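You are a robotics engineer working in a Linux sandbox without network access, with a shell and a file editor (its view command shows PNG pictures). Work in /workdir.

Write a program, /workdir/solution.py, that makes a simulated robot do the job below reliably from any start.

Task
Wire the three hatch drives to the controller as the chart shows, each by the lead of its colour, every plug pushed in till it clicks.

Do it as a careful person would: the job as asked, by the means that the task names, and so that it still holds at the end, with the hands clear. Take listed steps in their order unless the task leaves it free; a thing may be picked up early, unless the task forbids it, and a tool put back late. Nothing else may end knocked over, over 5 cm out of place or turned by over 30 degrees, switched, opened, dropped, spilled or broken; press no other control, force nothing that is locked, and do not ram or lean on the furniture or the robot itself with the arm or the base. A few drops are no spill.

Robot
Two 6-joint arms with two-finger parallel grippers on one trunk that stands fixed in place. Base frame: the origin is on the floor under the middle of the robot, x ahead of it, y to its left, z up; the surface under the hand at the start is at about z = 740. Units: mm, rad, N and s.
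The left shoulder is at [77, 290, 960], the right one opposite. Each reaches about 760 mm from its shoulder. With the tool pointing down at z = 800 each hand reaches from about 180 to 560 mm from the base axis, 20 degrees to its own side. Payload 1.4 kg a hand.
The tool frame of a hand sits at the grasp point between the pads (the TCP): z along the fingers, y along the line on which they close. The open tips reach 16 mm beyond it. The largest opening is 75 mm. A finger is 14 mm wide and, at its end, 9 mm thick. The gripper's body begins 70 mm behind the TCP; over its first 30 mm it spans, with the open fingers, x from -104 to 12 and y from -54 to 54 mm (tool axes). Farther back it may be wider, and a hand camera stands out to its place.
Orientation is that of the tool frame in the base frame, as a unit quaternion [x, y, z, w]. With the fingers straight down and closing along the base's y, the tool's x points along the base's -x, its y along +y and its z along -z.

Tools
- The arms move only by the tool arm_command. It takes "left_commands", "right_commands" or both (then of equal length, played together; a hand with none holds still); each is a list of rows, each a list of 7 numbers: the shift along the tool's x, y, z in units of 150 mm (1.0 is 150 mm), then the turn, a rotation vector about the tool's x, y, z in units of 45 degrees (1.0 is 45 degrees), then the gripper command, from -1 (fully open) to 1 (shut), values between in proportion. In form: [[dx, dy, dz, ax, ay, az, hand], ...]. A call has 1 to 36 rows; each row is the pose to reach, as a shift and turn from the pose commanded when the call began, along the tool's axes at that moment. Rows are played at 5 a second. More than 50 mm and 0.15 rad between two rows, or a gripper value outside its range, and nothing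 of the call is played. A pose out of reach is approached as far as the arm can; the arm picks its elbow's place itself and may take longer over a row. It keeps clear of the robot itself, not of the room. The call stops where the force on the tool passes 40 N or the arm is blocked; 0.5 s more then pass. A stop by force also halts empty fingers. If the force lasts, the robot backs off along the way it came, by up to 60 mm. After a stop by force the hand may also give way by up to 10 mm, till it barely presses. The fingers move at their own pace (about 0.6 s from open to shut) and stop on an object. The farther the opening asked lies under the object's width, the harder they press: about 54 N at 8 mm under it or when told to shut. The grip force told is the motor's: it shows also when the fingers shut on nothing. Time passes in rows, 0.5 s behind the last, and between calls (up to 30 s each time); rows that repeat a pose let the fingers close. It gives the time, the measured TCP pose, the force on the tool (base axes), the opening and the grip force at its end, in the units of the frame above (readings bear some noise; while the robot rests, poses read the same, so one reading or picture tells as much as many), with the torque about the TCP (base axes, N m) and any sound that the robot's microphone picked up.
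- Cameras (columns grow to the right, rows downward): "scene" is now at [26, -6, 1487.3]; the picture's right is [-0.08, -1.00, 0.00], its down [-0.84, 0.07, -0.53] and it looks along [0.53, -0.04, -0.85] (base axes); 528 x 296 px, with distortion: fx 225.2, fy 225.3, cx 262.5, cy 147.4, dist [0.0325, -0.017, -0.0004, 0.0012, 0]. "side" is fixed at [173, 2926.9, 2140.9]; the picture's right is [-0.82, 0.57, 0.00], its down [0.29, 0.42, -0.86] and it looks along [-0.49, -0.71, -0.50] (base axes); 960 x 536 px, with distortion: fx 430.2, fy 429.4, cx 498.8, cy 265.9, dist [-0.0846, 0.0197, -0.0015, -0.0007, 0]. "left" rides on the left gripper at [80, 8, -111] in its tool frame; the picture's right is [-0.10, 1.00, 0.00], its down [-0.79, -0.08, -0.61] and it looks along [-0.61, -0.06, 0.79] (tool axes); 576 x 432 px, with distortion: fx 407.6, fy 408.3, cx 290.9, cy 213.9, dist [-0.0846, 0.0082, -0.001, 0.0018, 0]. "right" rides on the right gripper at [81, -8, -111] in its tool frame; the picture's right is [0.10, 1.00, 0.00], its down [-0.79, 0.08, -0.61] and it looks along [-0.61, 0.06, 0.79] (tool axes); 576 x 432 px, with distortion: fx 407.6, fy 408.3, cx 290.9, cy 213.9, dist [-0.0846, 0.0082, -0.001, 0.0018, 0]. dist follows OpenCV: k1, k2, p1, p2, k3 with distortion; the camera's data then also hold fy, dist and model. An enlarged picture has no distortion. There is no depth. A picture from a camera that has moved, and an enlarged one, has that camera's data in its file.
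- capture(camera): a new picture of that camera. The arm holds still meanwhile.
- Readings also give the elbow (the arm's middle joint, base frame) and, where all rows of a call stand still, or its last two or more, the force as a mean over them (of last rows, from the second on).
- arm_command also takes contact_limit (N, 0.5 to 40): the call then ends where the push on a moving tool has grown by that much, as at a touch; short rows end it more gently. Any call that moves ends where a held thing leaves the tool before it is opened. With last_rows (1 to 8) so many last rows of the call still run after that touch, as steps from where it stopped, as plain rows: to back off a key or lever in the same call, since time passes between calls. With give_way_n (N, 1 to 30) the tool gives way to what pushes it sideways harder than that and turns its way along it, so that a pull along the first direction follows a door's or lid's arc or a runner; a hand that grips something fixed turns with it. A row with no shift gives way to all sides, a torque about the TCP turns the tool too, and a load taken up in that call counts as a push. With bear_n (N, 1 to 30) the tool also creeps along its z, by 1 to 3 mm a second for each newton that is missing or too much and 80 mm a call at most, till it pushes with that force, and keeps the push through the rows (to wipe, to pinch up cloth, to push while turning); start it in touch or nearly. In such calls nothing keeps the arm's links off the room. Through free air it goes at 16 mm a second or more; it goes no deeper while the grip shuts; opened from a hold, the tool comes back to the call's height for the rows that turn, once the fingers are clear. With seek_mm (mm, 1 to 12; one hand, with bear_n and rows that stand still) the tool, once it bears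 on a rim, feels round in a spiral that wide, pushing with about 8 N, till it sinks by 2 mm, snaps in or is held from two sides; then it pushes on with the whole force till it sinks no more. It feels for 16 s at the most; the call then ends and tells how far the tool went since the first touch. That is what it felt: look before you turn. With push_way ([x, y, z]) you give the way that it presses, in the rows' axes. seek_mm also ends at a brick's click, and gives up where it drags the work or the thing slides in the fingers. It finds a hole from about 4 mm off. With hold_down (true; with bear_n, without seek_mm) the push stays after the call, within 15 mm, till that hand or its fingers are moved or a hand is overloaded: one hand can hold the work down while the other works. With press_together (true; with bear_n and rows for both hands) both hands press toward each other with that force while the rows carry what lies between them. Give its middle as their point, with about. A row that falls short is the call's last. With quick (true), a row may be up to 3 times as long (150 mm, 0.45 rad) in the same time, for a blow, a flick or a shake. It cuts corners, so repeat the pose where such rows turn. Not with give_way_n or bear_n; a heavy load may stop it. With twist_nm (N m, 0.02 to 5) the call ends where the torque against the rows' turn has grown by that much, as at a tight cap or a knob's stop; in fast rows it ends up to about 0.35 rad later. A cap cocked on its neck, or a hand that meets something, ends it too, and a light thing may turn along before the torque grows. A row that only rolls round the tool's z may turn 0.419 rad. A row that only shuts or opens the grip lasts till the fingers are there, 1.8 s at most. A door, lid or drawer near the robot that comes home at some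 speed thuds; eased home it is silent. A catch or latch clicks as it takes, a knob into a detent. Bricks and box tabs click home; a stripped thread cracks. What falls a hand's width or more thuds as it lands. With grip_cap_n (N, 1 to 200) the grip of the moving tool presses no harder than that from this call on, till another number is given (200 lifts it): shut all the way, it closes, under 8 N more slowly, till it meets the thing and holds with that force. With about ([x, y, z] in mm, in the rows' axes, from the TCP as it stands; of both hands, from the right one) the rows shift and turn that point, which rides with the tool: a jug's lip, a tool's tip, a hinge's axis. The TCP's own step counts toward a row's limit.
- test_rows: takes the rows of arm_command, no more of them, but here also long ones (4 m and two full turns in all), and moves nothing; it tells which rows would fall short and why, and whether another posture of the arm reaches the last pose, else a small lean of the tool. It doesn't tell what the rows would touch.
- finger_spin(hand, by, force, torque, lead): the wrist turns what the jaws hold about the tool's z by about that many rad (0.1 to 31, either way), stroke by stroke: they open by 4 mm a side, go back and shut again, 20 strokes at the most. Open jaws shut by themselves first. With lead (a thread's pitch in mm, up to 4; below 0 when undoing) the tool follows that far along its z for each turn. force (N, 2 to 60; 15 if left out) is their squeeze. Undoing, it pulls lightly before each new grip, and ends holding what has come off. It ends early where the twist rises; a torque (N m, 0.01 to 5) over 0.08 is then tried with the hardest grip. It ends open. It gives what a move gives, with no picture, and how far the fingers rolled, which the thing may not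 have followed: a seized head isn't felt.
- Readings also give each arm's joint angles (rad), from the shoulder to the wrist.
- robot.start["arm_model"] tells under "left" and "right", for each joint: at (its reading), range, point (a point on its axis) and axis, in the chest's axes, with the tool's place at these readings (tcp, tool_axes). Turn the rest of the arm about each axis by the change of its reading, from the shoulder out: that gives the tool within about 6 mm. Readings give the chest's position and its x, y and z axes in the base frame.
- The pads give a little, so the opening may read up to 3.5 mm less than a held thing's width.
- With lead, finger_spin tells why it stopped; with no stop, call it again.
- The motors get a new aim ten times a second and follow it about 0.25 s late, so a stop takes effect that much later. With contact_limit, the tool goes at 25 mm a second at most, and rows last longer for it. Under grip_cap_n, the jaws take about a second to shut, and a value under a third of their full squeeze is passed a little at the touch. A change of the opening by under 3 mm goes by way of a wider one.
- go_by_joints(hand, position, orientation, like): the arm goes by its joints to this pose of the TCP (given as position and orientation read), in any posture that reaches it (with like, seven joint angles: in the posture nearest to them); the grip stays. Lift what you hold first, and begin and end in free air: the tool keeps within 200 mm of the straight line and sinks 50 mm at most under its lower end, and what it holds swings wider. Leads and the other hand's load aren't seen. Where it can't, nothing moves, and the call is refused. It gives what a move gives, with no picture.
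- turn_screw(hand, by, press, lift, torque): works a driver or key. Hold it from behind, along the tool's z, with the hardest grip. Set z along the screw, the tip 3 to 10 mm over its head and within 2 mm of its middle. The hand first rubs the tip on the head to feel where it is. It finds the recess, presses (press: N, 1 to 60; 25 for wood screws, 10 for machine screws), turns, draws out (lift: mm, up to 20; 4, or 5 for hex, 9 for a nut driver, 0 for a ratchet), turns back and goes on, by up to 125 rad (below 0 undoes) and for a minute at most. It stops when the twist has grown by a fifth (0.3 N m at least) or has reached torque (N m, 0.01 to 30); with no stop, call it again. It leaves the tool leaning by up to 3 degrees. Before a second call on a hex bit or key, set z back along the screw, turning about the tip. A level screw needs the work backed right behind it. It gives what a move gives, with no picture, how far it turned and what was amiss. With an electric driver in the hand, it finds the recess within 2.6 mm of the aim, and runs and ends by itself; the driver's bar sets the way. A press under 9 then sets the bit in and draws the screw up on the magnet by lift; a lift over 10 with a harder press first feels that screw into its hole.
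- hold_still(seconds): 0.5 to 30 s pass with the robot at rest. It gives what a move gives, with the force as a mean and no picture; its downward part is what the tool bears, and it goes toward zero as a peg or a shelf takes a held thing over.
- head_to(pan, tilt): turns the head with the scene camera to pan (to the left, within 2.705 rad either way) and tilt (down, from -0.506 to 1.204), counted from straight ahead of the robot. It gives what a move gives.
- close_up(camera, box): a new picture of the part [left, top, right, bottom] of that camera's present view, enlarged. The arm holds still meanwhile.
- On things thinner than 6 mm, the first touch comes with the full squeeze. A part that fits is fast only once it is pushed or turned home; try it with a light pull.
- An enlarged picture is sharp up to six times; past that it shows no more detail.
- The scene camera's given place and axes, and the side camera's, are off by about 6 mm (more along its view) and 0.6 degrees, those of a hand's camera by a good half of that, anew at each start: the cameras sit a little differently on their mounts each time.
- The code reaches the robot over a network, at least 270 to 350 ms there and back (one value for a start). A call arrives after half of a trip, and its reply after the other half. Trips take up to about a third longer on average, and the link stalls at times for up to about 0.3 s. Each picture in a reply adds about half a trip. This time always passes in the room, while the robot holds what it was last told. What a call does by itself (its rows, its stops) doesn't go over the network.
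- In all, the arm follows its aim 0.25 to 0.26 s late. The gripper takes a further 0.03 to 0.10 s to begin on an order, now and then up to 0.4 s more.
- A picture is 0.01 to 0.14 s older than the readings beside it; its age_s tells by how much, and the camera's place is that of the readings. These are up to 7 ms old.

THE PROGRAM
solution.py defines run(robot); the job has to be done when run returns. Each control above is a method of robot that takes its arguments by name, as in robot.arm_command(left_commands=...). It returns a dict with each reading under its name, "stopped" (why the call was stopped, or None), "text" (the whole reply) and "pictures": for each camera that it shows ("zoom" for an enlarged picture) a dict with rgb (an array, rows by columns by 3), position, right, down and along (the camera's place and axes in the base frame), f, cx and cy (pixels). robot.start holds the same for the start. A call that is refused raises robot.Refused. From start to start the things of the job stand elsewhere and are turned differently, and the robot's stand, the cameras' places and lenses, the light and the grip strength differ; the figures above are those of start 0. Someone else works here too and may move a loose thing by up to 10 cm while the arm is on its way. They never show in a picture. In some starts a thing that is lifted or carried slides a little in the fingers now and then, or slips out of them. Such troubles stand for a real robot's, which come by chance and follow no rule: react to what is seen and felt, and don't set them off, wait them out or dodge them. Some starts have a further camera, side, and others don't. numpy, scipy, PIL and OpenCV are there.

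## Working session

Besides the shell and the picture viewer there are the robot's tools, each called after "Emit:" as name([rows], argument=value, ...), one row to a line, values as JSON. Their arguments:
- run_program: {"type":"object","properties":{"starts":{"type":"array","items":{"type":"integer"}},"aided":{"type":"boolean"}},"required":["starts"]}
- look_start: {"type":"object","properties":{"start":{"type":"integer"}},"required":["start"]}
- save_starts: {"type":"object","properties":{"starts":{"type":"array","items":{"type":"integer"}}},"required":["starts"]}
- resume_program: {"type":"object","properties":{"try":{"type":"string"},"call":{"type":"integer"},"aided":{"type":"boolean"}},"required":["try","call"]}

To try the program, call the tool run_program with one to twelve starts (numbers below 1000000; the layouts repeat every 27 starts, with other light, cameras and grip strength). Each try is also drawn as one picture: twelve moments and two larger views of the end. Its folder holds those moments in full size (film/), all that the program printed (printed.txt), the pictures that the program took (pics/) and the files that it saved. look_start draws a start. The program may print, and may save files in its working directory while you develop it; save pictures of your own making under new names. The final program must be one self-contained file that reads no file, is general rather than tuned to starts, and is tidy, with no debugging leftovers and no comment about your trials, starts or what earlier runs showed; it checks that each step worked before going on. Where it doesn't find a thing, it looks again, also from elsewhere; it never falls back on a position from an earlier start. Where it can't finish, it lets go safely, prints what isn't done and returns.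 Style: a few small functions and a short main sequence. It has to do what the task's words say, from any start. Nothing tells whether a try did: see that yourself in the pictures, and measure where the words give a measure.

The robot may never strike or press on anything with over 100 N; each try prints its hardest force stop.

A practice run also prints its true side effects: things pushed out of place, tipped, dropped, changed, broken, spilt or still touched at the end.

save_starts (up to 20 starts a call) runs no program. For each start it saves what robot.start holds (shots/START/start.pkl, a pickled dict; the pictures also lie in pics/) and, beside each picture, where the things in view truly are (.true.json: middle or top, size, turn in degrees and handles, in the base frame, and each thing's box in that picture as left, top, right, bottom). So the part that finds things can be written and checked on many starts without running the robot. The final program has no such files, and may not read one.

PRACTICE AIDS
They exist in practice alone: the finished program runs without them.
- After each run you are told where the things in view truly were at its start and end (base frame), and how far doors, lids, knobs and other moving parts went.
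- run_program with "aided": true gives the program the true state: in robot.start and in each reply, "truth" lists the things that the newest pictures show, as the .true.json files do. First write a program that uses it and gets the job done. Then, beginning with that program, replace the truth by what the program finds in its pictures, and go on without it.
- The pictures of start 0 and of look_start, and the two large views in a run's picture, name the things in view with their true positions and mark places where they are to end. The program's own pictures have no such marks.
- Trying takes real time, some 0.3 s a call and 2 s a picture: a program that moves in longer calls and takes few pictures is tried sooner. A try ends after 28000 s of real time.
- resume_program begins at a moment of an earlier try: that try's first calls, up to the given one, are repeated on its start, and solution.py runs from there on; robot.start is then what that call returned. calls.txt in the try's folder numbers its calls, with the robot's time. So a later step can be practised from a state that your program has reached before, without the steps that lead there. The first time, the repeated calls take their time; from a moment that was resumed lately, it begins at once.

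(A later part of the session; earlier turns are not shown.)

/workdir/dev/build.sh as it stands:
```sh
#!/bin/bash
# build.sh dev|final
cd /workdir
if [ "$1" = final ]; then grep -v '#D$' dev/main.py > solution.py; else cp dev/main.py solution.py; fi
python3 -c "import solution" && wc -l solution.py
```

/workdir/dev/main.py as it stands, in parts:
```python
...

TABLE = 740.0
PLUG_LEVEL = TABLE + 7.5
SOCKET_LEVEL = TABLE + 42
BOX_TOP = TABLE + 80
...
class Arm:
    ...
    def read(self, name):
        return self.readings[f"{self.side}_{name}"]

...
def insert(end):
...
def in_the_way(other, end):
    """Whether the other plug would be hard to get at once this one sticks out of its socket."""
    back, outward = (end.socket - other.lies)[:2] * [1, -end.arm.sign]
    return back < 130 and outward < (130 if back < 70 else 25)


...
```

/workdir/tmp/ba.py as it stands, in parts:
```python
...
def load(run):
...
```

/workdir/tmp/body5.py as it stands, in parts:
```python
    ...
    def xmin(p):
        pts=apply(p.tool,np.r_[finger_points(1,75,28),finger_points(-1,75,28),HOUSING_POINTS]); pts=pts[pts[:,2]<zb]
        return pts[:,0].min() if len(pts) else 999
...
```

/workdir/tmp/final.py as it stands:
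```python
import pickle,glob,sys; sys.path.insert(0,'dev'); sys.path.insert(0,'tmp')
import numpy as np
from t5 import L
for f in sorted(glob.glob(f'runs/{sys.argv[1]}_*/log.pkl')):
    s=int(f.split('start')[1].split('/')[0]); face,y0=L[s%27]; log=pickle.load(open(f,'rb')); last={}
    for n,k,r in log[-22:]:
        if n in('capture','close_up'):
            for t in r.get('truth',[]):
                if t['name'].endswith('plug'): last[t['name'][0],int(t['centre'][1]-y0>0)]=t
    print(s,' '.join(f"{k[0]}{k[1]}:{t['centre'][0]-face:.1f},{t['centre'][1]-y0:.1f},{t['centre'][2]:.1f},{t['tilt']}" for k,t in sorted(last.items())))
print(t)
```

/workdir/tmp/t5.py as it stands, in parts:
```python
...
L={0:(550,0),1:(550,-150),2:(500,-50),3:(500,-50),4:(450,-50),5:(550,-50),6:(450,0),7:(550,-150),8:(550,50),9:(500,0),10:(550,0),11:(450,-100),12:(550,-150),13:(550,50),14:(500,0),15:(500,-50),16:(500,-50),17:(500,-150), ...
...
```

View /workdir/tmp/m.png

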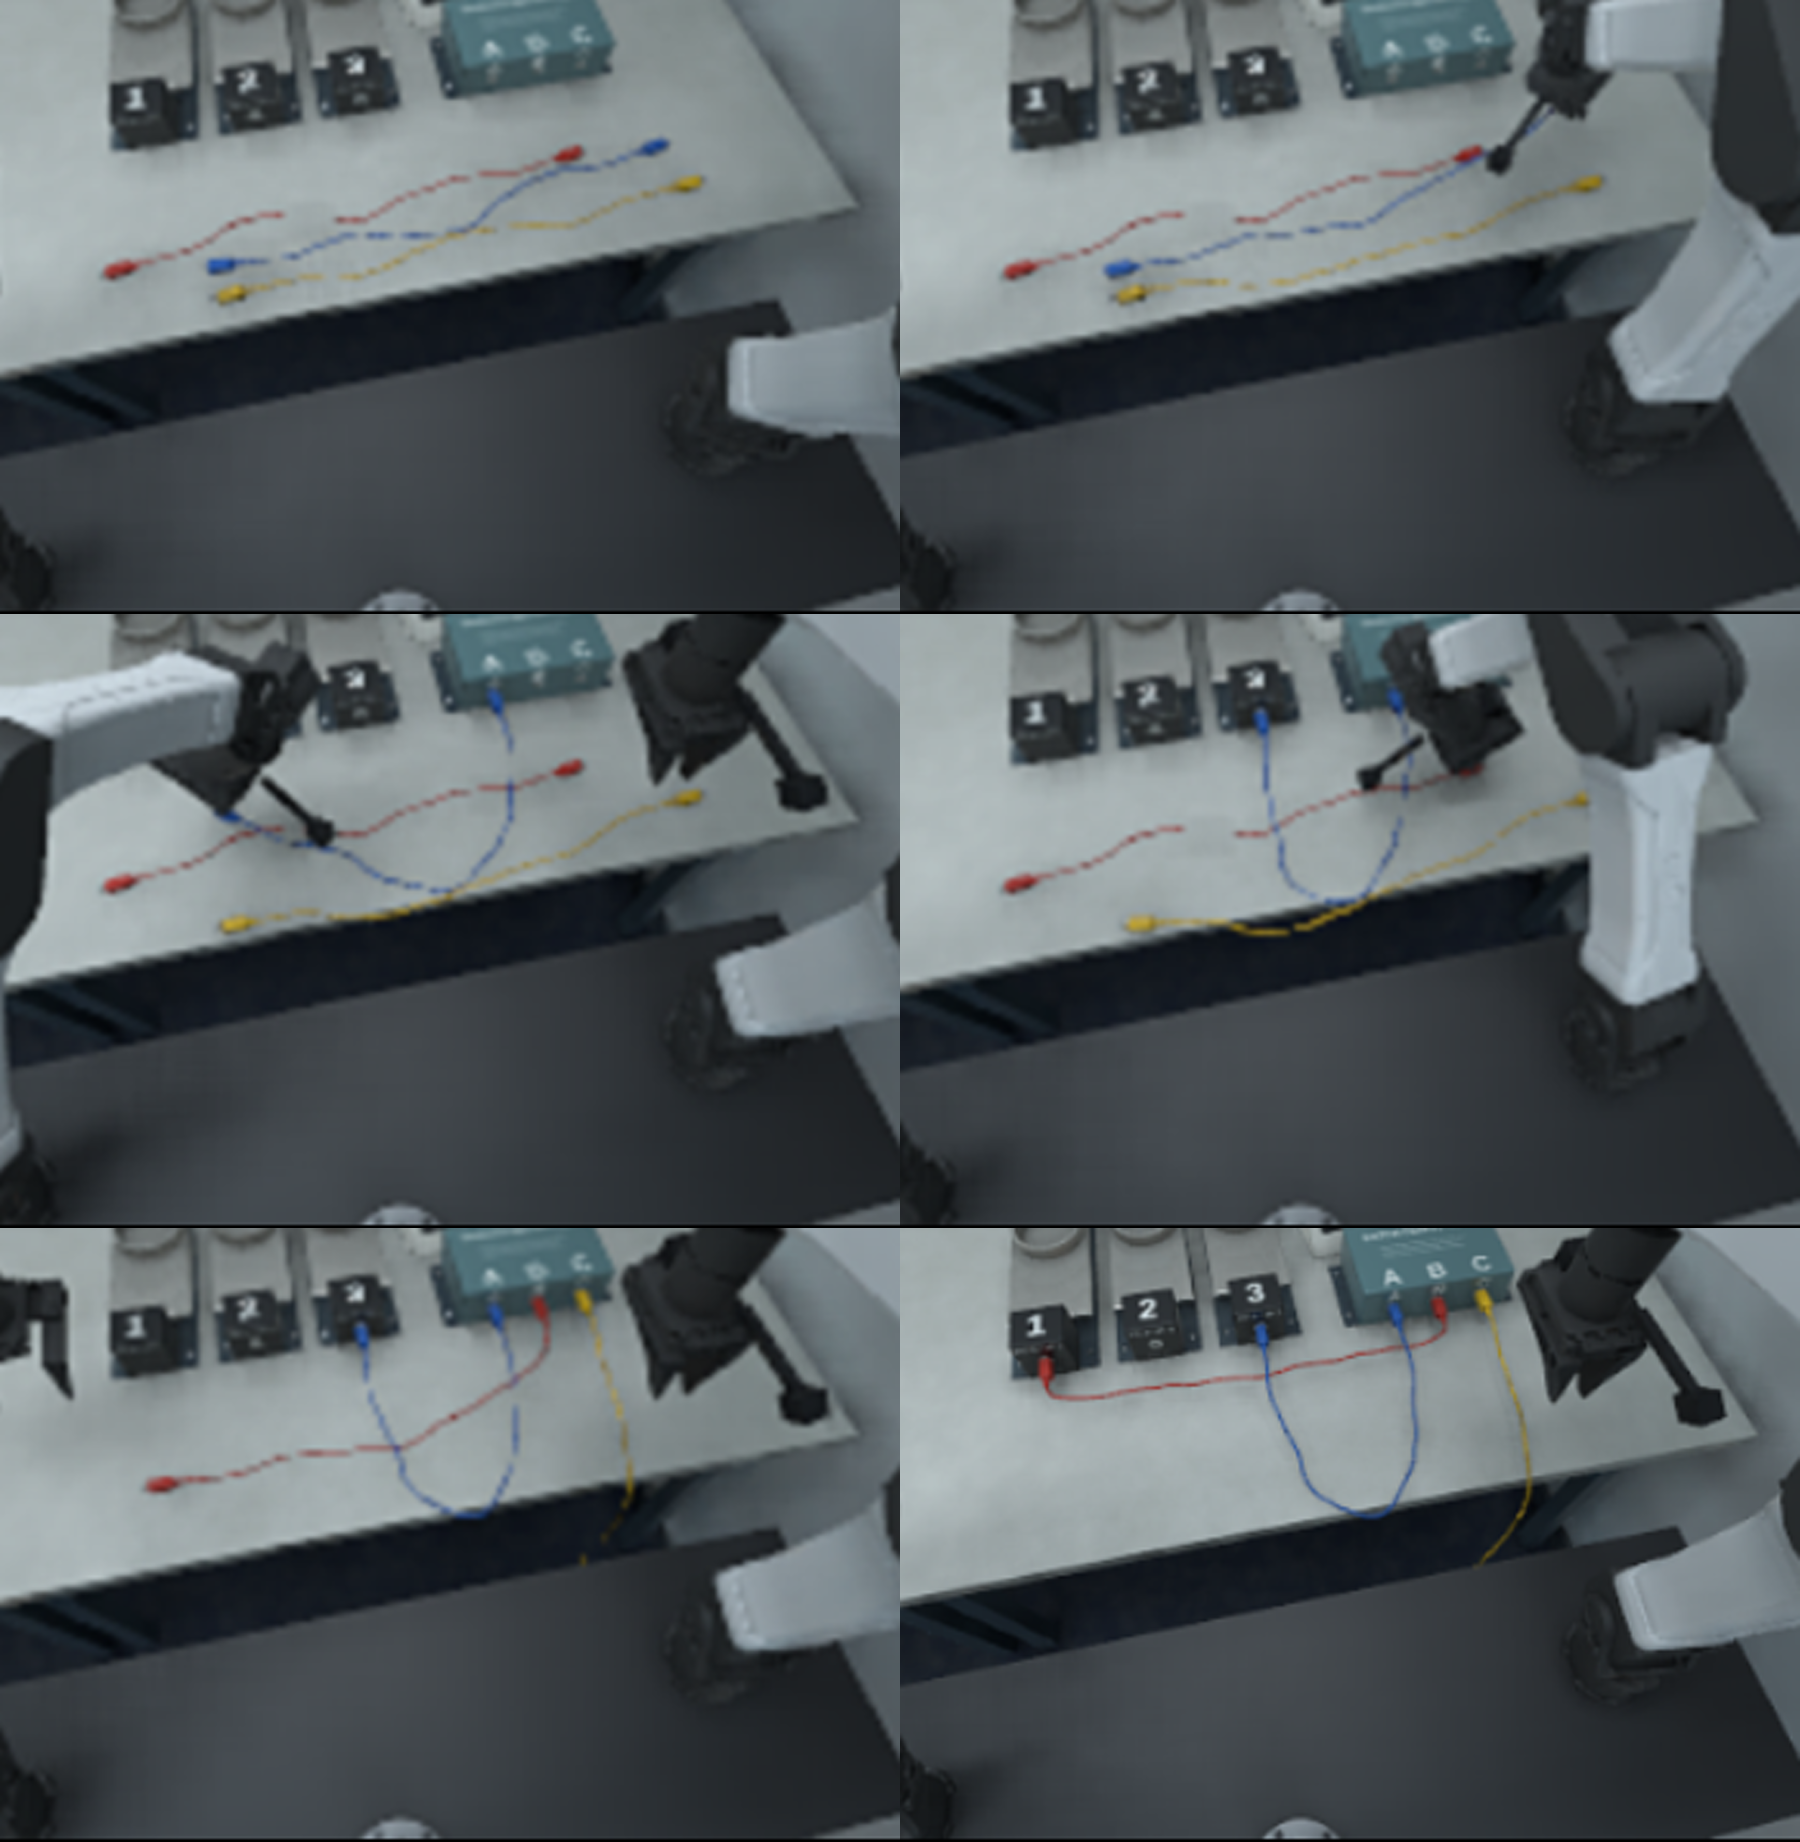

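```bash
cd /workdir && cat > tmp/edge.py <<'EOF'
import pickle,glob,sys; sys.path.insert(0,'dev'); sys.path.insert(0,'tmp')
import numpy as np
from t5 import L
rows=[]
for f in sorted(sum([glob.glob(f'runs/{r}_*/log.pkl') for r in sys.argv[1:]],[])):
    s=int(f.split('start')[1].split('/')[0]); face,y0=L[s%27]; log=pickle.load(open(f,'rb')); first={}; worst={}; zmin={}; xmin={}
    for n,k,r in log:
        for t in r.get('truth',[]) if n in('capture','close_up','start') else []:
            if t['name'].endswith('plug') and t['centre'][2]<755:
                key=t['name'][0]+str(int(t['centre'][1]-y0>0)); b=face-t['centre'][0]
                first.setdefault(key,b); worst[key]=max(worst.get(key,0),b)
            if t['name'].endswith('lead'):
                c=np.array(t['corners']); key=t['name'][0]
                zmin[key]=min(zmin.get(key,999),c[:,2].min()); xmin[key]=max(xmin.get(key,0),face-c[:,0].min())
    if first: rows.append((s%27,f[5:8],s,' '.join(f'{k}:{first[k]:.0f}>{worst[k]:.0f}' for k in sorted(first) if worst[k]>185),' '.join(f'{k}z{zmin[k]:.0f}' for k in zmin if zmin[k]<739)))
for r in sorted(rows): 
    if r[3] or r[4]: print(*r)
print(len(rows))
EOF
python3 tmp/edge.py 029 030 032 033 034 035 036 037 040
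```

```text
0 034 54 r0:234>234 r1:188>188 
0 040 108 r0:234>234 r1:188>188 
1 029 28 y0:209>209 
1 030 28 y0:209>209 
1 032 55 y0:209>209 bz736
4 030 58 r0:225>225 
4 034 31 r0:225>225 bz736
4 035 31 r0:225>225 bz735
4 040 112 r0:225>225 bz737
5 032 59 b0:186>186 y1:229>229 
6 029 33 r1:191>199 
6 032 60 r1:191>201 
7 029 34 b1:194>196 y0:198>198 y1:233>246 
7 030 61 b1:194>198 y0:198>198 y1:233>246 
8 040 116  bz738
10 029 37 y0:196>197 
10 032 64 y0:196>198 
11 029 38 y0:224>231 
11 030 38 y0:224>224 
11 034 38 y0:224>224 
11 035 38 y0:224>224 
12 029 39 b0:194>194 r0:162>208 y1:185>187 
12 030 39 b0:194>194 y1:185>191 
12 032 66 b0:194>194 y1:185>190 
13 040 148  bz737
14 029 41 r0:194>194 
14 030 41 r0:194>194 
14 034 41 r0:194>194 
15 034 42 y0:222>222 
16 032 70 y1:190>192 
16 034 43 y1:190>190 
16 034 70 y1:190>190 
18 030 72 b1:194>195 y1:223>223 
18 035 45 b1:194>194 y1:223>223 
18 036 45 b1:194>194 y1:223>230 
18 037 45 b1:194>195 y1:223>224 
19 029 46 y0:190>191 y1:214>214 
19 030 73 y0:190>191 y1:214>214 
20 029 47 y0:191>191 
20 032 74 y0:191>191 
20 036 47 y0:191>191 
20 037 47 y0:191>191 bz738
21 030 75 b1:185>192 y1:226>227 bz738
23 034 50  bz738
24 029 51 y0:218>218 
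24 030 78 y0:218>218 
24 032 78 y0:218>218 
24 034 78 y0:218>220 
24 035 78 y0:218>218 
26 029 53 y0:213>213 y1:210>213 bz738
26 030 80 y0:213>213 y1:210>219 bz738
60
```

```bash
cd /workdir && cat > tmp/edge2.py <<'EOF'
import sys,glob,json,cv2,numpy as np; sys.path.insert(0,'tmp')
from t5 import L
for d in sorted(glob.glob('runs/041_*')):
    s=int(d.split('start')[1]); face,y0=L[s%27]; out=[]
    for f in sorted(glob.glob(d+'/pics/*_left.png'))[0:3]:
        c=json.load(open(f[:-4]+'.json')); im=cv2.imread(f).mean(2)
        R=np.array([c['right'],c['down'],c['along']]); xs=np.arange(face-150,face-340,-1.)
        for y in (c['position'][1]+100,c['position'][1]-100):
            P=(np.c_[xs,xs*0+y,xs*0+740]-c['position'])@R.T; p=P[:,:2]/P[:,2:]; p=p*(1+c['dist'][0]*(p**2).sum(1))[:,None]*c['f']+[c['cx'],c['cy']]
            ok=(p[:,0]>0)&(p[:,0]<575)&(p[:,1]>0)&(p[:,1]<431)
            if ok.sum()<30: continue
            v=im[p[ok,1].astype(int),p[ok,0].astype(int)]; lit=np.nonzero(v>0.65*np.percentile(v,90))[0]
            if lit[-1]<len(v)-8: out.append(int(face-xs[ok][lit[-1]]))
    print(s%27,face,out)
EOF
python3 tmp/edge2.py
```

```text
14 500 []
11 450 []
4 450 []
23 450 []
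25 550 []
26 450 []
2 500 []
7 550 [260, 262, 259, 263]
9 500 []
16 500 []
20 550 [260, 250, 252, 244]
24 450 []
```

```bash
cd /workdir && python3 - <<'EOF'
import cv2,numpy as np
t=[]
for s in (20011,2024,5004,12002,2023,45016):
    im=cv2.imread(f'runs/041_start{s}/pics/000_scene.png'); cv2.putText(im,str(s),(3,14),0,.5,(0,255,255),1); t.append(im)
cv2.imwrite('tmp/m.png',np.vstack([np.hstack(t[i:i+3]) for i in (0,3)]))
import json,sys,glob; sys.path.insert(0,'tmp')
from t5 import L
for d in sorted(glob.glob('runs/041_*')+glob.glob('runs/039_*'),key=lambda d:int(d.split('start')[1])%27):
    s=int(d.split('start')[1]); face,y0=L[s%27]; out=[]
    for f in sorted(glob.glob(d+'/pics/*_left.png')+glob.glob(d+'/pics/*_right.png')):
        c=json.load(open(f[:-4]+'.json')); im=cv2.imread(f).mean(2)
        R=np.array([c['right'],c['down'],c['along']]); xs=np.arange(face-200,face-380,-1.)
        for y in (y0-200,y0,y0+200):
            P=(np.c_[xs,xs*0+y,xs*0+740]-c['position'])@R.T; p=P[:,:2]/P[:,2:]; p=p*(1+c['dist'][0]*(p**2).sum(1))[:,None]*c['f']+[c['cx'],c['cy']]
            ok=(p[:,0]>0)&(p[:,0]<575)&(p[:,1]>0)&(p[:,1]<190)&(P[:,2]>0)
            if ok.sum()<30: continue
            v=im[p[ok,1].astype(int),p[ok,0].astype(int)]; lit=np.nonzero(v>0.65*np.percentile(v,90))[0]
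            if lit[-1]<len(v)-12: out.append(int(face-xs[ok][lit[-1]]))
    print(s%27,face,len(out),np.median(out) if out else '')
EOF
```

```text
1 550 6 280.5
2 500 4 264.5
3 500 4 274.0
4 450 2 266.5
5 550 9 275.0
7 550 21 267.0
7 550 10 267.0
9 500 2 266.5
10 550 11 269.0
11 450 3 268.0
12 550 9 265.0
13 550 8 274.0
14 500 2 281.5
15 500 2 273.0
16 500 4 276.5
17 500 7 260.0
18 550 11 267.0
19 450 5 266.0
20 550 8 270.0
21 500 5 269.0
23 450 3 273.0
24 450 6 263.0
25 550 9 251.0
26 450 6 274.5
```

View /workdir/tmp/m.png

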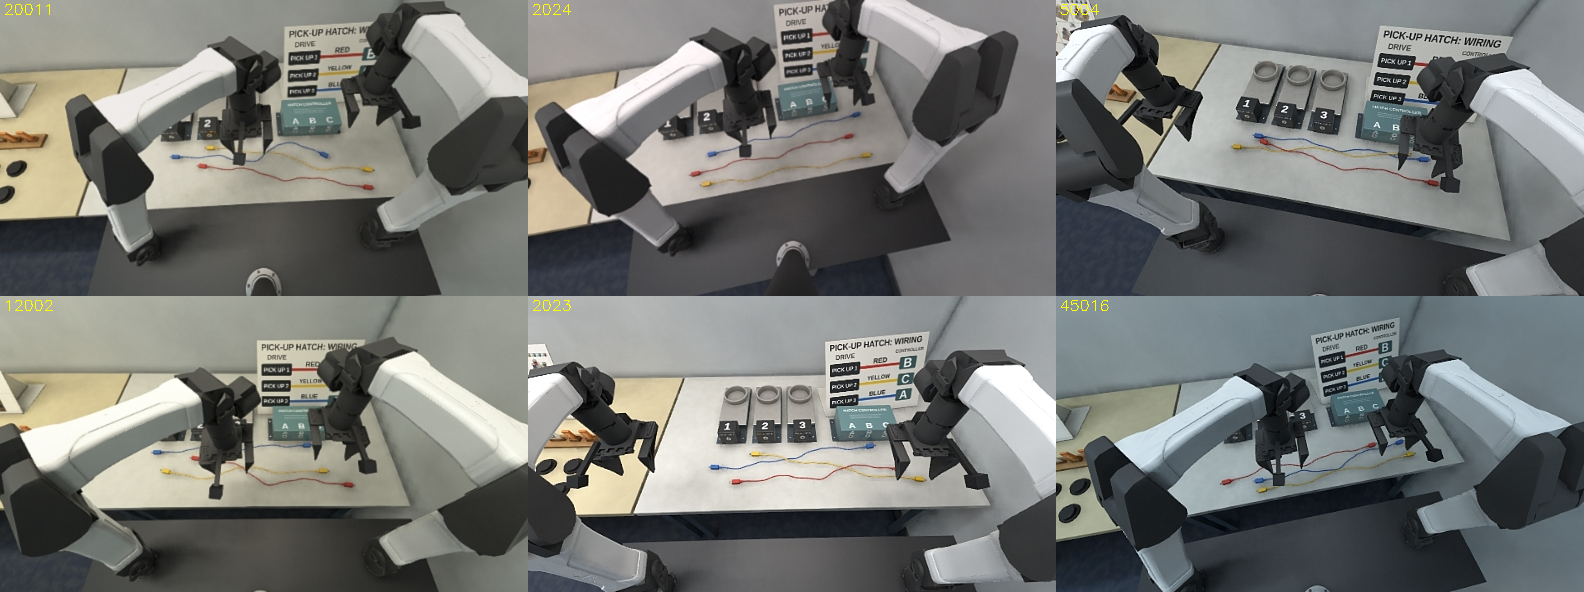

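```bash
cd /workdir && python3 - <<'EOF'
s=open('dev/main.py').read()
s=s.replace('''    """Whether the other plug would be hard to get at once this one sticks out of its socket."""
    back, outward = (end.socket - other.lies)[:2] * [1, -end.arm.sign]
    return back < 130 and outward < (130 if back < 70 else 25)
''','''    """Whether this plug, once in, would bar the way to the other, or its lead's slack could push that off the table."""
    back, outward = (end.socket - other.lies)[:2] * [1, -end.arm.sign]
    return (back < 130 and outward < (130 if back < 70 else 25)) or back > TABLE_DEPTH - 50
''')
s=s.replace('''TABLE = 740.0
''','''TABLE = 740.0
TABLE_DEPTH = 270.0  # from the sockets to the table's front edge
''')
open('dev/main.py','w').write(s)
EOF
bash dev/build.sh dev; python3 -c "print([(s,s%27) for s in (45016,7,34,54,31,59,38,42,45,75,46,80)])"
```

```text
1084 solution.py
[(45016, 7), (7, 7), (34, 7), (54, 0), (31, 4), (59, 5), (38, 11), (42, 15), (45, 18), (75, 21), (46, 19), (80, 26)]
```

Emit:
run_program(starts=[45016,7,34,54,31,59,38,42,45,75,78,80], aided=true)

```text
start 45016: the program ran to its end; ended at 669 s after 278 calls; force stops 0; side effects: none; picture: runs/042_start45016/film.png
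truly, at the start (base frame, mm): red lead middle [406.0, -29.0, 743.0]; red plug middle [375.0, 269.0, 747.0], turned -87.0 degrees; red plug middle [426.0, -330.0, 747.0], turned -122.0 degrees; yellow lead middle [331.0, -166.0, 743.0]; yellow plug middle [317.0, 137.0, 747.0], turned -93.0 degrees; yellow plug middle [352.0, -469.0, 747.0], turned -78.0 degrees; blue lead middle [374.0, -153.0, 743.0]; blue plug middle [356.0, 147.0, 747.0], turned -82.0 degrees; blue plug middle [416.0, -450.0, 747.0], turned -90.0 degrees
truly, at the end (base frame, mm): red lead middle [477.0, -43.0, 770.0]; red plug middle [534.0, 229.0, 782.0], turned -83.0 degrees; red plug middle [533.0, -314.0, 782.0], turned -112.0 degrees; yellow lead middle [459.0, -148.0, 764.0]; yellow plug middle [533.0, 85.0, 782.0], turned -177.0 degrees; yellow plug middle [534.0, -380.0, 782.0], turned -56.0 degrees; blue lead middle [379.0, -147.0, 755.0]; blue plug middle [533.0, -60.0, 782.0], turned -115.0 degrees; blue plug middle [534.0, -250.0, 782.0], turned -175.0 degrees
red plug for drive 1: the plug needs a new grip
All six plugs clicked home.

start 7: the program ran to its end; ended at 631 s after 265 calls; force stops 0; side effects: none; picture: runs/042_start7/film.png
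truly, at the start (base frame, mm): red lead middle [406.0, -29.0, 743.0]; red plug middle [375.0, 269.0, 747.0], turned -87.0 degrees; red plug middle [426.0, -330.0, 747.0], turned -122.0 degrees; yellow lead middle [331.0, -166.0, 743.0]; yellow plug middle [317.0, 137.0, 747.0], turned -93.0 degrees; yellow plug middle [352.0, -469.0, 747.0], turned -78.0 degrees; blue lead middle [374.0, -153.0, 743.0]; blue plug middle [356.0, 147.0, 747.0], turned -82.0 degrees; blue plug middle [416.0, -450.0, 747.0], turned -90.0 degrees
truly, at the end (base frame, mm): red lead middle [479.0, -43.0, 773.0]; red plug middle [533.0, 229.0, 782.0], turned -88.0 degrees; red plug middle [534.0, -314.0, 782.0], turned -98.0 degrees; yellow lead middle [460.0, -146.0, 765.0]; yellow plug middle [534.0, 85.0, 782.0], turned 80.0 degrees; yellow plug middle [534.0, -380.0, 782.0], turned -68.0 degrees; blue lead middle [379.0, -145.0, 755.0]; blue plug middle [534.0, -60.0, 782.0], turned 100.0 degrees; blue plug middle [534.0, -250.0, 782.0], turned -39.0 degrees
blue plug for drive 3: the plug needs a new grip
All six plugs clicked home.

start 34: the program ran to its end; ended at 559 s after 232 calls; force stops 0; side effects: none; picture: runs/042_start34/film.png
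truly, at the start (base frame, mm): red lead middle [406.0, -29.0, 743.0]; red plug middle [375.0, 269.0, 747.0], turned -87.0 degrees; red plug middle [426.0, -330.0, 747.0], turned -122.0 degrees; yellow lead middle [331.0, -166.0, 743.0]; yellow plug middle [317.0, 137.0, 747.0], turned -93.0 degrees; yellow plug middle [352.0, -469.0, 747.0], turned -78.0 degrees; blue lead middle [374.0, -153.0, 743.0]; blue plug middle [356.0, 147.0, 747.0], turned -82.0 degrees; blue plug middle [416.0, -450.0, 747.0], turned -90.0 degrees
truly, at the end (base frame, mm): red lead middle [479.0, -43.0, 774.0]; red plug middle [534.0, 229.0, 782.0], turned -87.0 degrees; red plug middle [534.0, -314.0, 782.0], turned -96.0 degrees; yellow lead middle [460.0, -145.0, 765.0]; yellow plug middle [534.0, 85.0, 782.0], turned 136.0 degrees; yellow plug middle [534.0, -380.0, 782.0], turned -95.0 degrees; blue lead middle [379.0, -144.0, 755.0]; blue plug middle [534.0, -60.0, 782.0], turned 82.0 degrees; blue plug middle [534.0, -250.0, 782.0], turned 147.0 degrees
All six plugs clicked home.

start 54: the program ran to its end; ended at 669 s after 289 calls; force stops 0; side effects: none; picture: runs/042_start54/film.png
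truly, at the start (base frame, mm): red lead middle [342.0, -54.0, 743.0]; red plug middle [362.0, 249.0, 747.0], turned 169.0 degrees; red plug middle [316.0, -357.0, 747.0], turned -157.0 degrees; yellow lead middle [458.0, 101.0, 744.0]; yellow plug middle [377.0, 387.0, 747.0], turned 36.0 degrees; yellow plug middle [517.0, -192.0, 748.0], turned -86.0 degrees; blue lead middle [473.0, 86.0, 744.0]; blue plug middle [435.0, 381.0, 747.0], turned -47.0 degrees; blue plug middle [469.0, -198.0, 747.0], turned -85.0 degrees
truly, at the end (base frame, mm): red lead middle [473.0, 107.0, 771.0]; red plug middle [533.0, 379.0, 782.0], turned -85.0 degrees; red plug middle [533.0, -163.0, 782.0], turned -105.0 degrees; yellow lead middle [458.0, 5.0, 757.0]; yellow plug middle [533.0, 235.0, 782.0], turned 160.0 degrees; yellow plug middle [534.0, -230.0, 782.0], turned -28.0 degrees; blue lead middle [473.0, 77.0, 759.0]; blue plug middle [534.0, 90.0, 782.0], turned 135.0 degrees; blue plug middle [533.0, -100.0, 781.0], turned 11.0 degrees
blue plug for controller A: the plug slipped out of the fingers
blue plug for controller A: the plug needs a new grip
All six plugs clicked home.

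start 31: the program ran to its end; ended at 673 s after 281 calls; force stops 0; side effects: none; picture: runs/042_start31/film.png
truly, at the start (base frame, mm): red lead middle [283.0, -90.0, 743.0]; red plug middle [336.0, 209.0, 747.0], turned 162.0 degrees; red plug middle [225.0, -388.0, 747.0], turned -163.0 degrees; yellow lead middle [354.0, -112.0, 743.0]; yellow plug middle [412.0, 185.0, 747.0], turned -164.0 degrees; yellow plug middle [292.0, -406.0, 747.0], turned -122.0 degrees; blue lead middle [383.0, 21.0, 744.0]; blue plug middle [380.0, 316.0, 747.0], turned -76.0 degrees; blue plug middle [360.0, -257.0, 747.0], turned -60.0 degrees; wiring chart middle [709.0, -329.0, 873.0], turned -88.0 degrees
truly, at the end (base frame, mm): red lead middle [382.0, 58.0, 777.0]; red plug middle [433.0, 329.0, 783.0], turned -119.0 degrees; red plug middle [433.0, -213.0, 782.0], turned -101.0 degrees; yellow lead middle [338.0, -47.0, 754.0]; yellow plug middle [434.0, 185.0, 782.0], turned 127.0 degrees; yellow plug middle [434.0, -280.0, 782.0], turned 1.0 degrees; blue lead middle [278.0, -44.0, 756.0]; blue plug middle [434.0, 41.0, 782.0], turned 65.0 degrees; blue plug middle [434.0, -150.0, 782.0], turned 2.0 degrees; wiring chart middle [709.0, -329.0, 873.0], turned -88.0 degrees
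red plug for controller B: the fingers missed the lead
All six plugs clicked home.

start 59: the program ran to its end; ended at 674 s after 278 calls; force stops 0; side effects: none; picture: runs/042_start59/film.png
truly, at the start (base frame, mm): red lead middle [415.0, 51.0, 743.0]; red plug middle [398.0, 354.0, 747.0], turned -126.0 degrees; red plug middle [427.0, -252.0, 747.0], turned 170.0 degrees; yellow lead middle [360.0, -104.0, 743.0]; yellow plug middle [321.0, 197.0, 747.0], turned 90.0 degrees; yellow plug middle [405.0, -405.0, 747.0], turned 98.0 degrees; blue lead middle [396.0, 5.0, 744.0]; blue plug middle [450.0, 297.0, 747.0], turned -179.0 degrees; blue plug middle [364.0, -292.0, 747.0], turned -77.0 degrees
truly, at the end (base frame, mm): red lead middle [485.0, 58.0, 769.0]; red plug middle [534.0, 329.0, 782.0], turned -89.0 degrees; yellow lead middle [433.0, -38.0, 758.0]; yellow plug middle [534.0, -279.0, 782.0], turned 63.0 degrees; blue lead middle [438.0, 14.0, 757.0]; blue plug middle [533.0, 40.0, 782.0], turned 146.0 degrees; blue plug middle [534.0, -150.0, 782.0], turned -176.0 degrees
yellow plug for controller C: the plug needs a new grip
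yellow plug for drive 2: the plug needs a new grip
All six plugs clicked home.

start 38: the program ran to its end; ended at 620 s after 262 calls; force stops 0; side effects: none; picture: runs/042_start38/film.png
truly, at the start (base frame, mm): red lead middle [386.0, 37.0, 743.0]; red plug middle [371.0, 340.0, 747.0], turned -20.0 degrees; red plug middle [387.0, -263.0, 747.0], turned -151.0 degrees; yellow lead middle [246.0, -164.0, 743.0]; yellow plug middle [272.0, 138.0, 747.0], turned -51.0 degrees; yellow plug middle [226.0, -467.0, 747.0], turned 124.0 degrees; blue lead middle [414.0, -81.0, 744.0]; blue plug middle [410.0, 217.0, 747.0], turned -89.0 degrees; blue plug middle [377.0, -364.0, 747.0], turned -55.0 degrees; wiring chart middle [695.0, -375.0, 873.0], turned -97.0 degrees
truly, at the end (base frame, mm): red lead middle [382.0, 7.0, 776.0]; red plug middle [433.0, 279.0, 782.0], turned -95.0 degrees; red plug middle [434.0, -264.0, 782.0], turned 102.0 degrees; yellow lead middle [340.0, -92.0, 754.0]; yellow plug middle [433.0, 135.0, 782.0], turned 91.0 degrees; yellow plug middle [434.0, -330.0, 782.0], turned -108.0 degrees; blue lead middle [316.0, -52.0, 755.0]; blue plug middle [433.0, -9.0, 782.0], turned 79.0 degrees; blue plug middle [434.0, -200.0, 782.0], turned -2.0 degrees; wiring chart middle [695.0, -375.0, 873.0], turned -97.0 degrees
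All six plugs clicked home.

start 42: the program ran to its end; ended at 703 s after 292 calls; force stops 0; side effects: none; picture: runs/042_start42/film.png
truly, at the start (base frame, mm): red lead middle [434.0, -48.0, 744.0]; red plug middle [468.0, 253.0, 747.0], turned -82.0 degrees; red plug middle [363.0, -341.0, 747.0], turned -145.0 degrees; yellow lead middle [332.0, -112.0, 743.0]; yellow plug middle [406.0, 182.0, 747.0], turned -119.0 degrees; yellow plug middle [278.0, -410.0, 747.0], turned -113.0 degrees; blue lead middle [382.0, -74.0, 743.0]; blue plug middle [329.0, 222.0, 747.0], turned -69.0 degrees; blue plug middle [416.0, -373.0, 747.0], turned -75.0 degrees; wiring chart middle [748.0, -286.0, 873.0], turned -94.0 degrees
truly, at the end (base frame, mm): red lead middle [431.0, 58.0, 774.0]; red plug middle [484.0, 329.0, 782.0], turned -89.0 degrees; red plug middle [484.0, -214.0, 782.0], turned -102.0 degrees; yellow lead middle [389.0, -47.0, 755.0]; yellow plug middle [484.0, 185.0, 782.0], turned -105.0 degrees; yellow plug middle [484.0, -280.0, 782.0], turned -79.0 degrees; blue lead middle [373.0, -29.0, 757.0]; blue plug middle [484.0, 40.0, 782.0], turned 45.0 degrees; blue plug middle [484.0, -150.0, 782.0], turned -48.0 degrees
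All six plugs clicked home.

start 45: the program ran to its end; ended at 589 s after 247 calls; force stops 0; side effects: none; picture: runs/042_start45/film.png
truly, at the start (base frame, mm): red lead middle [386.0, 27.0, 744.0]; red plug middle [419.0, 327.0, 747.0], turned 7.0 degrees; red plug middle [378.0, -272.0, 747.0], turned -120.0 degrees; yellow lead middle [357.0, -122.0, 743.0]; yellow plug middle [327.0, 180.0, 747.0], turned 151.0 degrees; yellow plug middle [395.0, -424.0, 747.0], turned -101.0 degrees; blue lead middle [364.0, -47.0, 744.0]; blue plug middle [356.0, 250.0, 747.0], turned 109.0 degrees; blue plug middle [424.0, -341.0, 747.0], turned 53.0 degrees
truly, at the end (base frame, mm): red lead middle [478.0, 7.0, 777.0]; red plug middle [534.0, 279.0, 782.0], turned -90.0 degrees; red plug middle [533.0, -263.0, 782.0], turned -90.0 degrees; yellow lead middle [460.0, -90.0, 767.0]; yellow plug middle [533.0, -330.0, 782.0], turned 16.0 degrees; blue lead middle [383.0, -106.0, 756.0]; blue plug middle [534.0, -10.0, 782.0], turned 108.0 degrees
red plug for controller B: the plug needs a new grip
All six plugs clicked home.

start 75: the program ran to its end; ended at 585 s after 244 calls; force stops 0; side effects: none; picture: runs/042_start75/film.png
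truly, at the start (base frame, mm): red lead middle [361.0, 65.0, 743.0]; red plug middle [344.0, 369.0, 747.0], turned 132.0 degrees; red plug middle [379.0, -239.0, 749.0], turned 8.0 degrees; yellow lead middle [296.0, -87.0, 743.0]; yellow plug middle [274.0, 215.0, 747.0], turned -42.0 degrees; yellow plug middle [324.0, -390.0, 747.0], turned 134.0 degrees; blue lead middle [348.0, -108.0, 743.0]; blue plug middle [315.0, 193.0, 747.0], turned -68.0 degrees; blue plug middle [376.0, -410.0, 747.0], turned -175.0 degrees
truly, at the end (base frame, mm): red lead middle [428.0, 59.0, 773.0]; red plug middle [484.0, 330.0, 782.0], turned -87.0 degrees; red plug middle [483.0, -213.0, 782.0], turned -96.0 degrees; yellow lead middle [410.0, -45.0, 765.0]; yellow plug middle [484.0, -280.0, 782.0], turned -40.0 degrees; blue lead middle [328.0, -55.0, 755.0]; blue plug middle [484.0, 41.0, 782.0], turned 71.0 degrees; blue plug middle [484.0, -150.0, 782.0], turned 51.0 degrees
All six plugs clicked home.

start 78: the program ran to its end; ended at 602 s after 262 calls; force stops 0; side effects: none; picture: runs/042_start78/film.png
truly, at the start (base frame, mm): red lead middle [348.0, -26.0, 743.0]; red plug middle [412.0, 271.0, 747.0], turned 96.0 degrees; red plug middle [278.0, -322.0, 747.0], turned 111.0 degrees; yellow lead middle [281.0, 73.0, 743.0]; yellow plug middle [336.0, 372.0, 747.0], turned -56.0 degrees; yellow plug middle [232.0, -227.0, 747.0], turned 119.0 degrees; blue lead middle [347.0, -11.0, 744.0]; blue plug middle [359.0, 291.0, 747.0], turned -123.0 degrees; blue plug middle [333.0, -313.0, 747.0], turned -1.0 degrees; wiring chart middle [697.0, -275.0, 873.0], turned -88.0 degrees
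truly, at the end (base frame, mm): red lead middle [385.0, 59.0, 777.0]; red plug middle [434.0, 329.0, 782.0], turned -88.0 degrees; red plug middle [433.0, -214.0, 782.0], turned 117.0 degrees; yellow lead middle [338.0, -47.0, 754.0]; yellow plug middle [434.0, 185.0, 782.0], turned -35.0 degrees; yellow plug middle [434.0, -280.0, 782.0], turned -84.0 degrees; blue lead middle [278.0, -52.0, 756.0]; blue plug middle [434.0, 40.0, 782.0], turned 20.0 degrees; blue plug middle [434.0, -150.0, 782.0], turned 7.0 degrees; wiring chart middle [697.0, -275.0, 873.0], turned -88.0 degrees
All six plugs clicked home.

start 80: the program ran to its end; ended at 670 s after 290 calls; force stops 0; side effects: none; picture: runs/042_start80/film.png
truly, at the start (base frame, mm): red lead middle [310.0, 4.0, 743.0]; red plug middle [287.0, 307.0, 747.0], turned 177.0 degrees; red plug middle [328.0, -299.0, 747.0], turned -149.0 degrees; yellow lead middle [236.0, -36.0, 743.0]; yellow plug middle [240.0, 268.0, 747.0], turned -47.0 degrees; blue lead middle [391.0, -57.0, 743.0]; blue plug middle [356.0, 245.0, 747.0], turned -55.0 degrees; blue plug middle [421.0, -359.0, 747.0], turned -117.0 degrees
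truly, at the end (base frame, mm): red lead middle [379.0, 108.0, 774.0]; red plug middle [434.0, 380.0, 782.0], turned -82.0 degrees; red plug middle [434.0, -163.0, 782.0], turned 144.0 degrees; yellow lead middle [362.0, 11.0, 763.0]; yellow plug middle [433.0, 235.0, 782.0], turned -122.0 degrees; yellow plug middle [434.0, -230.0, 782.0], turned 59.0 degrees; blue lead middle [278.0, -12.0, 755.0]; blue plug middle [434.0, 90.0, 782.0], turned 34.0 degrees; blue plug middle [434.0, -100.0, 782.0], turned 109.0 degrees; wiring chart middle [715.0, -293.0, 873.0], turned -93.0 degrees
blue plug for controller A: the plug needs a new grip
All six plugs clicked home.
```

```bash
cd /workdir; python3 tmp/final.py 042 | head -12; python3 tmp/edge.py 042; for d in runs/042_*; do echo $d $(grep -E "try " $d/trace.txt | awk '{printf "%s%s:%s ", substr($2,1,1), $4, substr($6,1,1)}') $(grep -c "heard: pop" $d/trace.txt) $(grep -c "heard: thud" $d/trace.txt); done; grep -B22 "slipped" runs/042_start54/trace.txt | grep -v " mv " | cut -c1-170
```

```text
31 b0:-16.0,-100.0,782.0,89 b1:-16.0,91.0,782.0,90 r0:-17.0,-163.0,782.0,90 r1:-17.0,379.0,783.0,88 y0:-16.0,-230.0,782.0,89 y1:-16.0,235.0,782.0,90
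34 b0:-16.0,-100.0,782.0,90 b1:-16.0,90.0,782.0,90 r0:-16.0,-164.0,782.0,90 r1:-16.0,379.0,782.0,90 y0:-16.0,-230.0,782.0,90 y1:-16.0,235.0,782.0,89
38 b0:-16.0,-100.0,782.0,90 b1:-17.0,91.0,782.0,90 r0:-16.0,-164.0,782.0,90 r1:-17.0,379.0,782.0,90 y0:-16.0,-230.0,782.0,90 y1:-17.0,235.0,782.0,90
42 b0:-16.0,-100.0,782.0,90 b1:-16.0,90.0,782.0,90 r0:-16.0,-164.0,782.0,90 r1:-16.0,379.0,782.0,90 y0:-16.0,-230.0,782.0,90 y1:-16.0,235.0,782.0,90
45 b0:-17.0,-100.0,782.0,90 b1:-16.0,90.0,782.0,90 r0:-17.0,-163.0,782.0,90 r1:-16.0,379.0,782.0,90 y0:-17.0,-230.0,782.0,89 y1:-17.0,235.0,782.0,89
45016 b0:-16.0,-100.0,782.0,90 b1:-17.0,90.0,782.0,90 r0:-17.0,-164.0,782.0,90 r1:-16.0,379.0,782.0,90 y0:-16.0,-230.0,782.0,90 y1:-17.0,235.0,782.0,89
54 b0:-17.0,-100.0,781.0,93 b1:-16.0,90.0,782.0,89 r0:-17.0,-163.0,782.0,90 r1:-17.0,379.0,782.0,90 y0:-16.0,-230.0,782.0,90 y1:-17.0,235.0,782.0,89
59 b0:-16.0,-100.0,782.0,90 b1:-17.0,90.0,782.0,89 r0:-17.0,-163.0,782.0,90 r1:-16.0,379.0,782.0,90 y0:-16.0,-229.0,782.0,90 y1:-16.0,235.0,782.0,91
7 b0:-16.0,-100.0,782.0,90 b1:-16.0,90.0,782.0,90 r0:-16.0,-164.0,782.0,90 r1:-17.0,379.0,782.0,90 y0:-16.0,-230.0,782.0,90 y1:-16.0,235.0,782.0,90
75 b0:-16.0,-100.0,782.0,90 b1:-16.0,91.0,782.0,90 r0:-17.0,-163.0,782.0,90 r1:-16.0,380.0,782.0,90 y0:-16.0,-230.0,782.0,89 y1:-17.0,235.0,782.0,90
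78 b0:-16.0,-100.0,782.0,90 b1:-16.0,90.0,782.0,90 r0:-17.0,-164.0,782.0,90 r1:-16.0,379.0,782.0,90 y0:-16.0,-230.0,782.0,90 y1:-16.0,235.0,782.0,91
80 b0:-16.0,-100.0,782.0,90 b1:-16.0,90.0,782.0,91 r0:-16.0,-163.0,782.0,90 r1:-16.0,380.0,782.0,90 y0:-16.0,-230.0,782.0,90 y1:-17.0,235.0,782.0,90
0 042 54 r0:234>235 r1:188>189 
4 042 31 r0:225>229 bz738
5 042 59 b0:186>190 y1:229>229 
7 042 7 b1:194>194 y0:198>200 y1:233>235 
7 042 34 b1:194>195 y0:198>200 y1:233>233 
7 042 45016 b1:194>195 y0:198>199 y1:233>235 bz738
11 042 38 y0:224>224 y1:178>186 
15 042 42 y0:222>224 
18 042 45 b1:194>195 y0:155>186 y1:223>223 
21 042 75 y1:226>228 
24 042 78 y0:218>218 
26 042 80 y0:213>216 y1:210>220 
12
runs/042_start31 b3:p rB:t rB:t bA:p bA:p rB:p yC:p r1:t y2:p y2:p r1:p 0 0
runs/042_start34 bA:p y2:t b3:p rB:p yC:p y2:p r1:p 0 0
runs/042_start38 rB:t yC:t bA:p b3:p rB:p yC:p y2:p y2:p r1:p 0 0
runs/042_start42 yC:t bA:p b3:p b3:p rB:p rB:p yC:p r1:t y2:p y2:p r1:p 0 0
runs/042_start45 y2:t b3:p bA:p rB:p rB:p yC:p y2:p r1:p 0 0
runs/042_start45016 y2:t b3:p b3:p bA:p rB:p yC:p y2:p r1:p r1:p 0 0
runs/042_start54 b3:p rB:t yC:t bA:p bA:p bA:p rB:p yC:p y2:p r1:p bA:p 1 0
runs/042_start59 bA:p bA:p y2:t b3:p rB:p yC:p yC:p y2:p y2:p r1:p 0 0
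runs/042_start7 y2:t b3:p b3:p b3:p bA:p rB:p yC:p y2:p r1:p 0 0
runs/042_start75 y2:t b3:p b3:p bA:p rB:p yC:p y2:p r1:p 0 0
runs/042_start78 b3:p bA:p rB:p yC:p yC:p r1:t y2:p y2:p r1:p 0 0
runs/042_start80 b3:p bA:p bA:p bA:p rB:p yC:p yC:p y2:p y2:p r1:p 0 0
 81 red controller B seek
 83  found [ 457.8 -346.   747.1] -58.7  T[ 456 -347  747] 90
 83 yellow controller C seek
 85  found [ 519.8 -195.7  747.2] -89.1  T[ 519 -195  748] 89
 85 yellow controller C try take_lead t 214.8
 85  take (4, -2.0, 15, 0, 0, 15) [11.3  5.5] [ 515.4 -193.4  761.6]
 88   centre 1.5 8.8
 90  down [3.9 1.4 4.7]
 91  width 14.0
 94  put down [ 446.3 -216.8  747.5] -55.0
 99 yellow controller C seek
101  found [ 445.7 -222.9  747.1] -64.1  T[ 444 -222  747] 90
101 blue controller A seek
103  found [ 472.9 -223.8  747.1] -87.1  T[ 471 -222  747] 90
103 blue controller A try plug_in t 256.2
106   roll -1.6 [np.float64(0.9), np.float64(0.9), np.float64(0.58), np.float64(0.81)]
106  hover (40, 4, 0, 0) [ 474.  -228.4  745.5] -87.5 tilt [0.2 0. ] 0.90 T[ 471 -222  747] 90
108  down [-0.4  1.8 13.2]
109  width 13.4
110    ! stopped in row 7 (right hand): the held thing left the tool; the commanded pose is now the measured one
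110 TROUBLE the plug slipped out of the fingers
```

```bash
cd /workdir && grep -B24 -A70 "heard: pop" runs/042_start54/trace.txt | grep -v -E " mv |roll|before|slid|first|second" | cut -c1-170
```

```text
122  put down [ 477.7 -190.   747.5] -55.0
129  found [ 475.7 -188.4  747.1] -54.4  T[ 473 -186  747] 90
132  hover (40, 0, 0, 0) [ 478.5 -190.5  745.7] -54.8 tilt [-0.1  0. ] 0.91 T[ 473 -186  747] 90
134  down [-0.6  0.3 -0.7]
135  width 13.5
138  hold tip [-13.   -0.6  -5.2] pitch 40.1 0.33 tilt -0.6
139  ring [ 555.3 -101.1  780.6] 1.00 rel [-59.7  19.7  58.1] T[487 -81 839] 89
142  hold tip [-13.6  -0.5  -4.7] pitch 39.7 0.32 tilt 0.7
143  ring [ 555.4 -103.3  780.6] 0.34 rel [-44.4   3.   -4.4] T[501 -98 778] 90
147  pressed [-9.3 -0.7  1.8] [] [-17.0, -1.4, -3.5]
149    ! stopped in row 8 (right hand): the arm was blocked; the commanded pose is now the measured one
149  pressed [-11.7   0.4  -0.3] [] [-0.9, -0.2, -3.2]
150    ! heard: pop
151  hold tip [-11.   -0.6  -3.7] pitch 39.4 0.38 tilt 4.5
152  ring [ 555.4 -102.9  780.7] 0.24 rel [-44.5  -0.5  -7.8] T[ 504 -101  774] 95
156    ! heard: snap | stopped in row 8 (right hand): the arm was blocked; the commanded pose is now the measured one
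156  pressed [-14.7   0.1  -1.5] ['heard: snap'] [-0.7, 0.3, -1.4]
157    ! stopped in row 8 (right hand): the arm was blocked; the commanded pose is now the measured one
157  pressed [-14.5   0.   -1.1] ['heard: snap'] [-0.9, 0.6, -3.3]
161  found [ 447.9 -225.1  747. ] -67.8  T[ 445 -222  747] 90
163  found [ 457.8 -347.9  747.1] -59.3  T[ 456 -347  747] 90
166  hover (40, 0, 0, 0) [ 460.  -349.9  745.7] -59.7 tilt [-0.2  0. ] 0.91 T[ 456 -347  747] 90
169  down [ 0.4 -0.2 -0.3]
170  width 13.9
173  hold tip [-14.7  -0.8  -5. ] pitch 38.9 0.32 tilt 1.3
174  ring [ 554.8 -165.2  779.6] 1.00 rel [-55.7  18.2  61.8] T[ 492 -147  843] 91
177  hold tip [-15.7  -0.7  -4.4] pitch 38.3 0.32 tilt 0.6
178  ring [ 554.9 -167.2  780.3] 0.41 rel [-45.6   1.3  -6.4] T[ 501 -164  776] 90
181    ! heard: snap | stopped in row 8 (right hand): the arm was blocked; the commanded pose is now the measured one
181  pressed [-12.6   0.2  -0.1] ['heard: snap'] [0.6, 0.2, -2.2]
182    ! stopped in row 8 (right hand): the arm was blocked; the commanded pose is now the measured one
182  pressed [-12.6   0.1   0.2] ['heard: snap'] [0.9, 0.6, -4.5]
186  found [ 447.9 -225.4  747. ] -68.0  T[ 445 -222  747] 90
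189  hover (40, 0, 0, 0) [ 449.3 -226.1  746.7] -67.7 tilt [-1.2  0. ] 0.93 T[ 445 -222  747] 90
192  down [ 0.5 -1.  -0.6]
193  width 13.4
196  hold tip [-14.3  -0.1  -4. ] pitch 38.5 0.34 tilt 1.5
197  ring [ 555.  -232.7  779.4] 1.00 rel [-57.9  23.3  59.9] T[ 490 -207  841] 91
199  hold tip [-15.5  -0.6  -3.6] pitch 38.1 0.33 tilt 0.4
200  ring [ 555.1 -231.5  780. ] 0.33 rel [-46.7  -0.8  -7.2] T[ 501 -231  775] 90
203    ! heard: snap | stopped in row 8 (right hand): the arm was blocked; the commanded pose is now the measured one
203  pressed [-13.5   0.1  -0.2] ['heard: snap'] [1.3, 0.8, -2.2]
204    ! stopped in row 8 (right hand): the arm was blocked; the commanded pose is now the measured one
204  pressed [-13.5   0.2   0. ] ['heard: snap'] [0.8, 0.3, -4.5]
207 red drive 1 seek
209  found [355.6 234.1 747.2] 75.6  T[362 235 747] 90
209 yellow drive 2 seek
211  found [394.5 305.7 746.9] 90.3  T[401 305 747] 90
213  found [394.6 304.8 747.2] 90.4  T[401 305 747] 90
213 yellow drive 2 try plug_in t 502.6
216  hover (40, 0, 0, 0) [394.2 306.1 747.5] 90.5 tilt [-0.4  0. ] 0.92 T[401 305 747] 90
```

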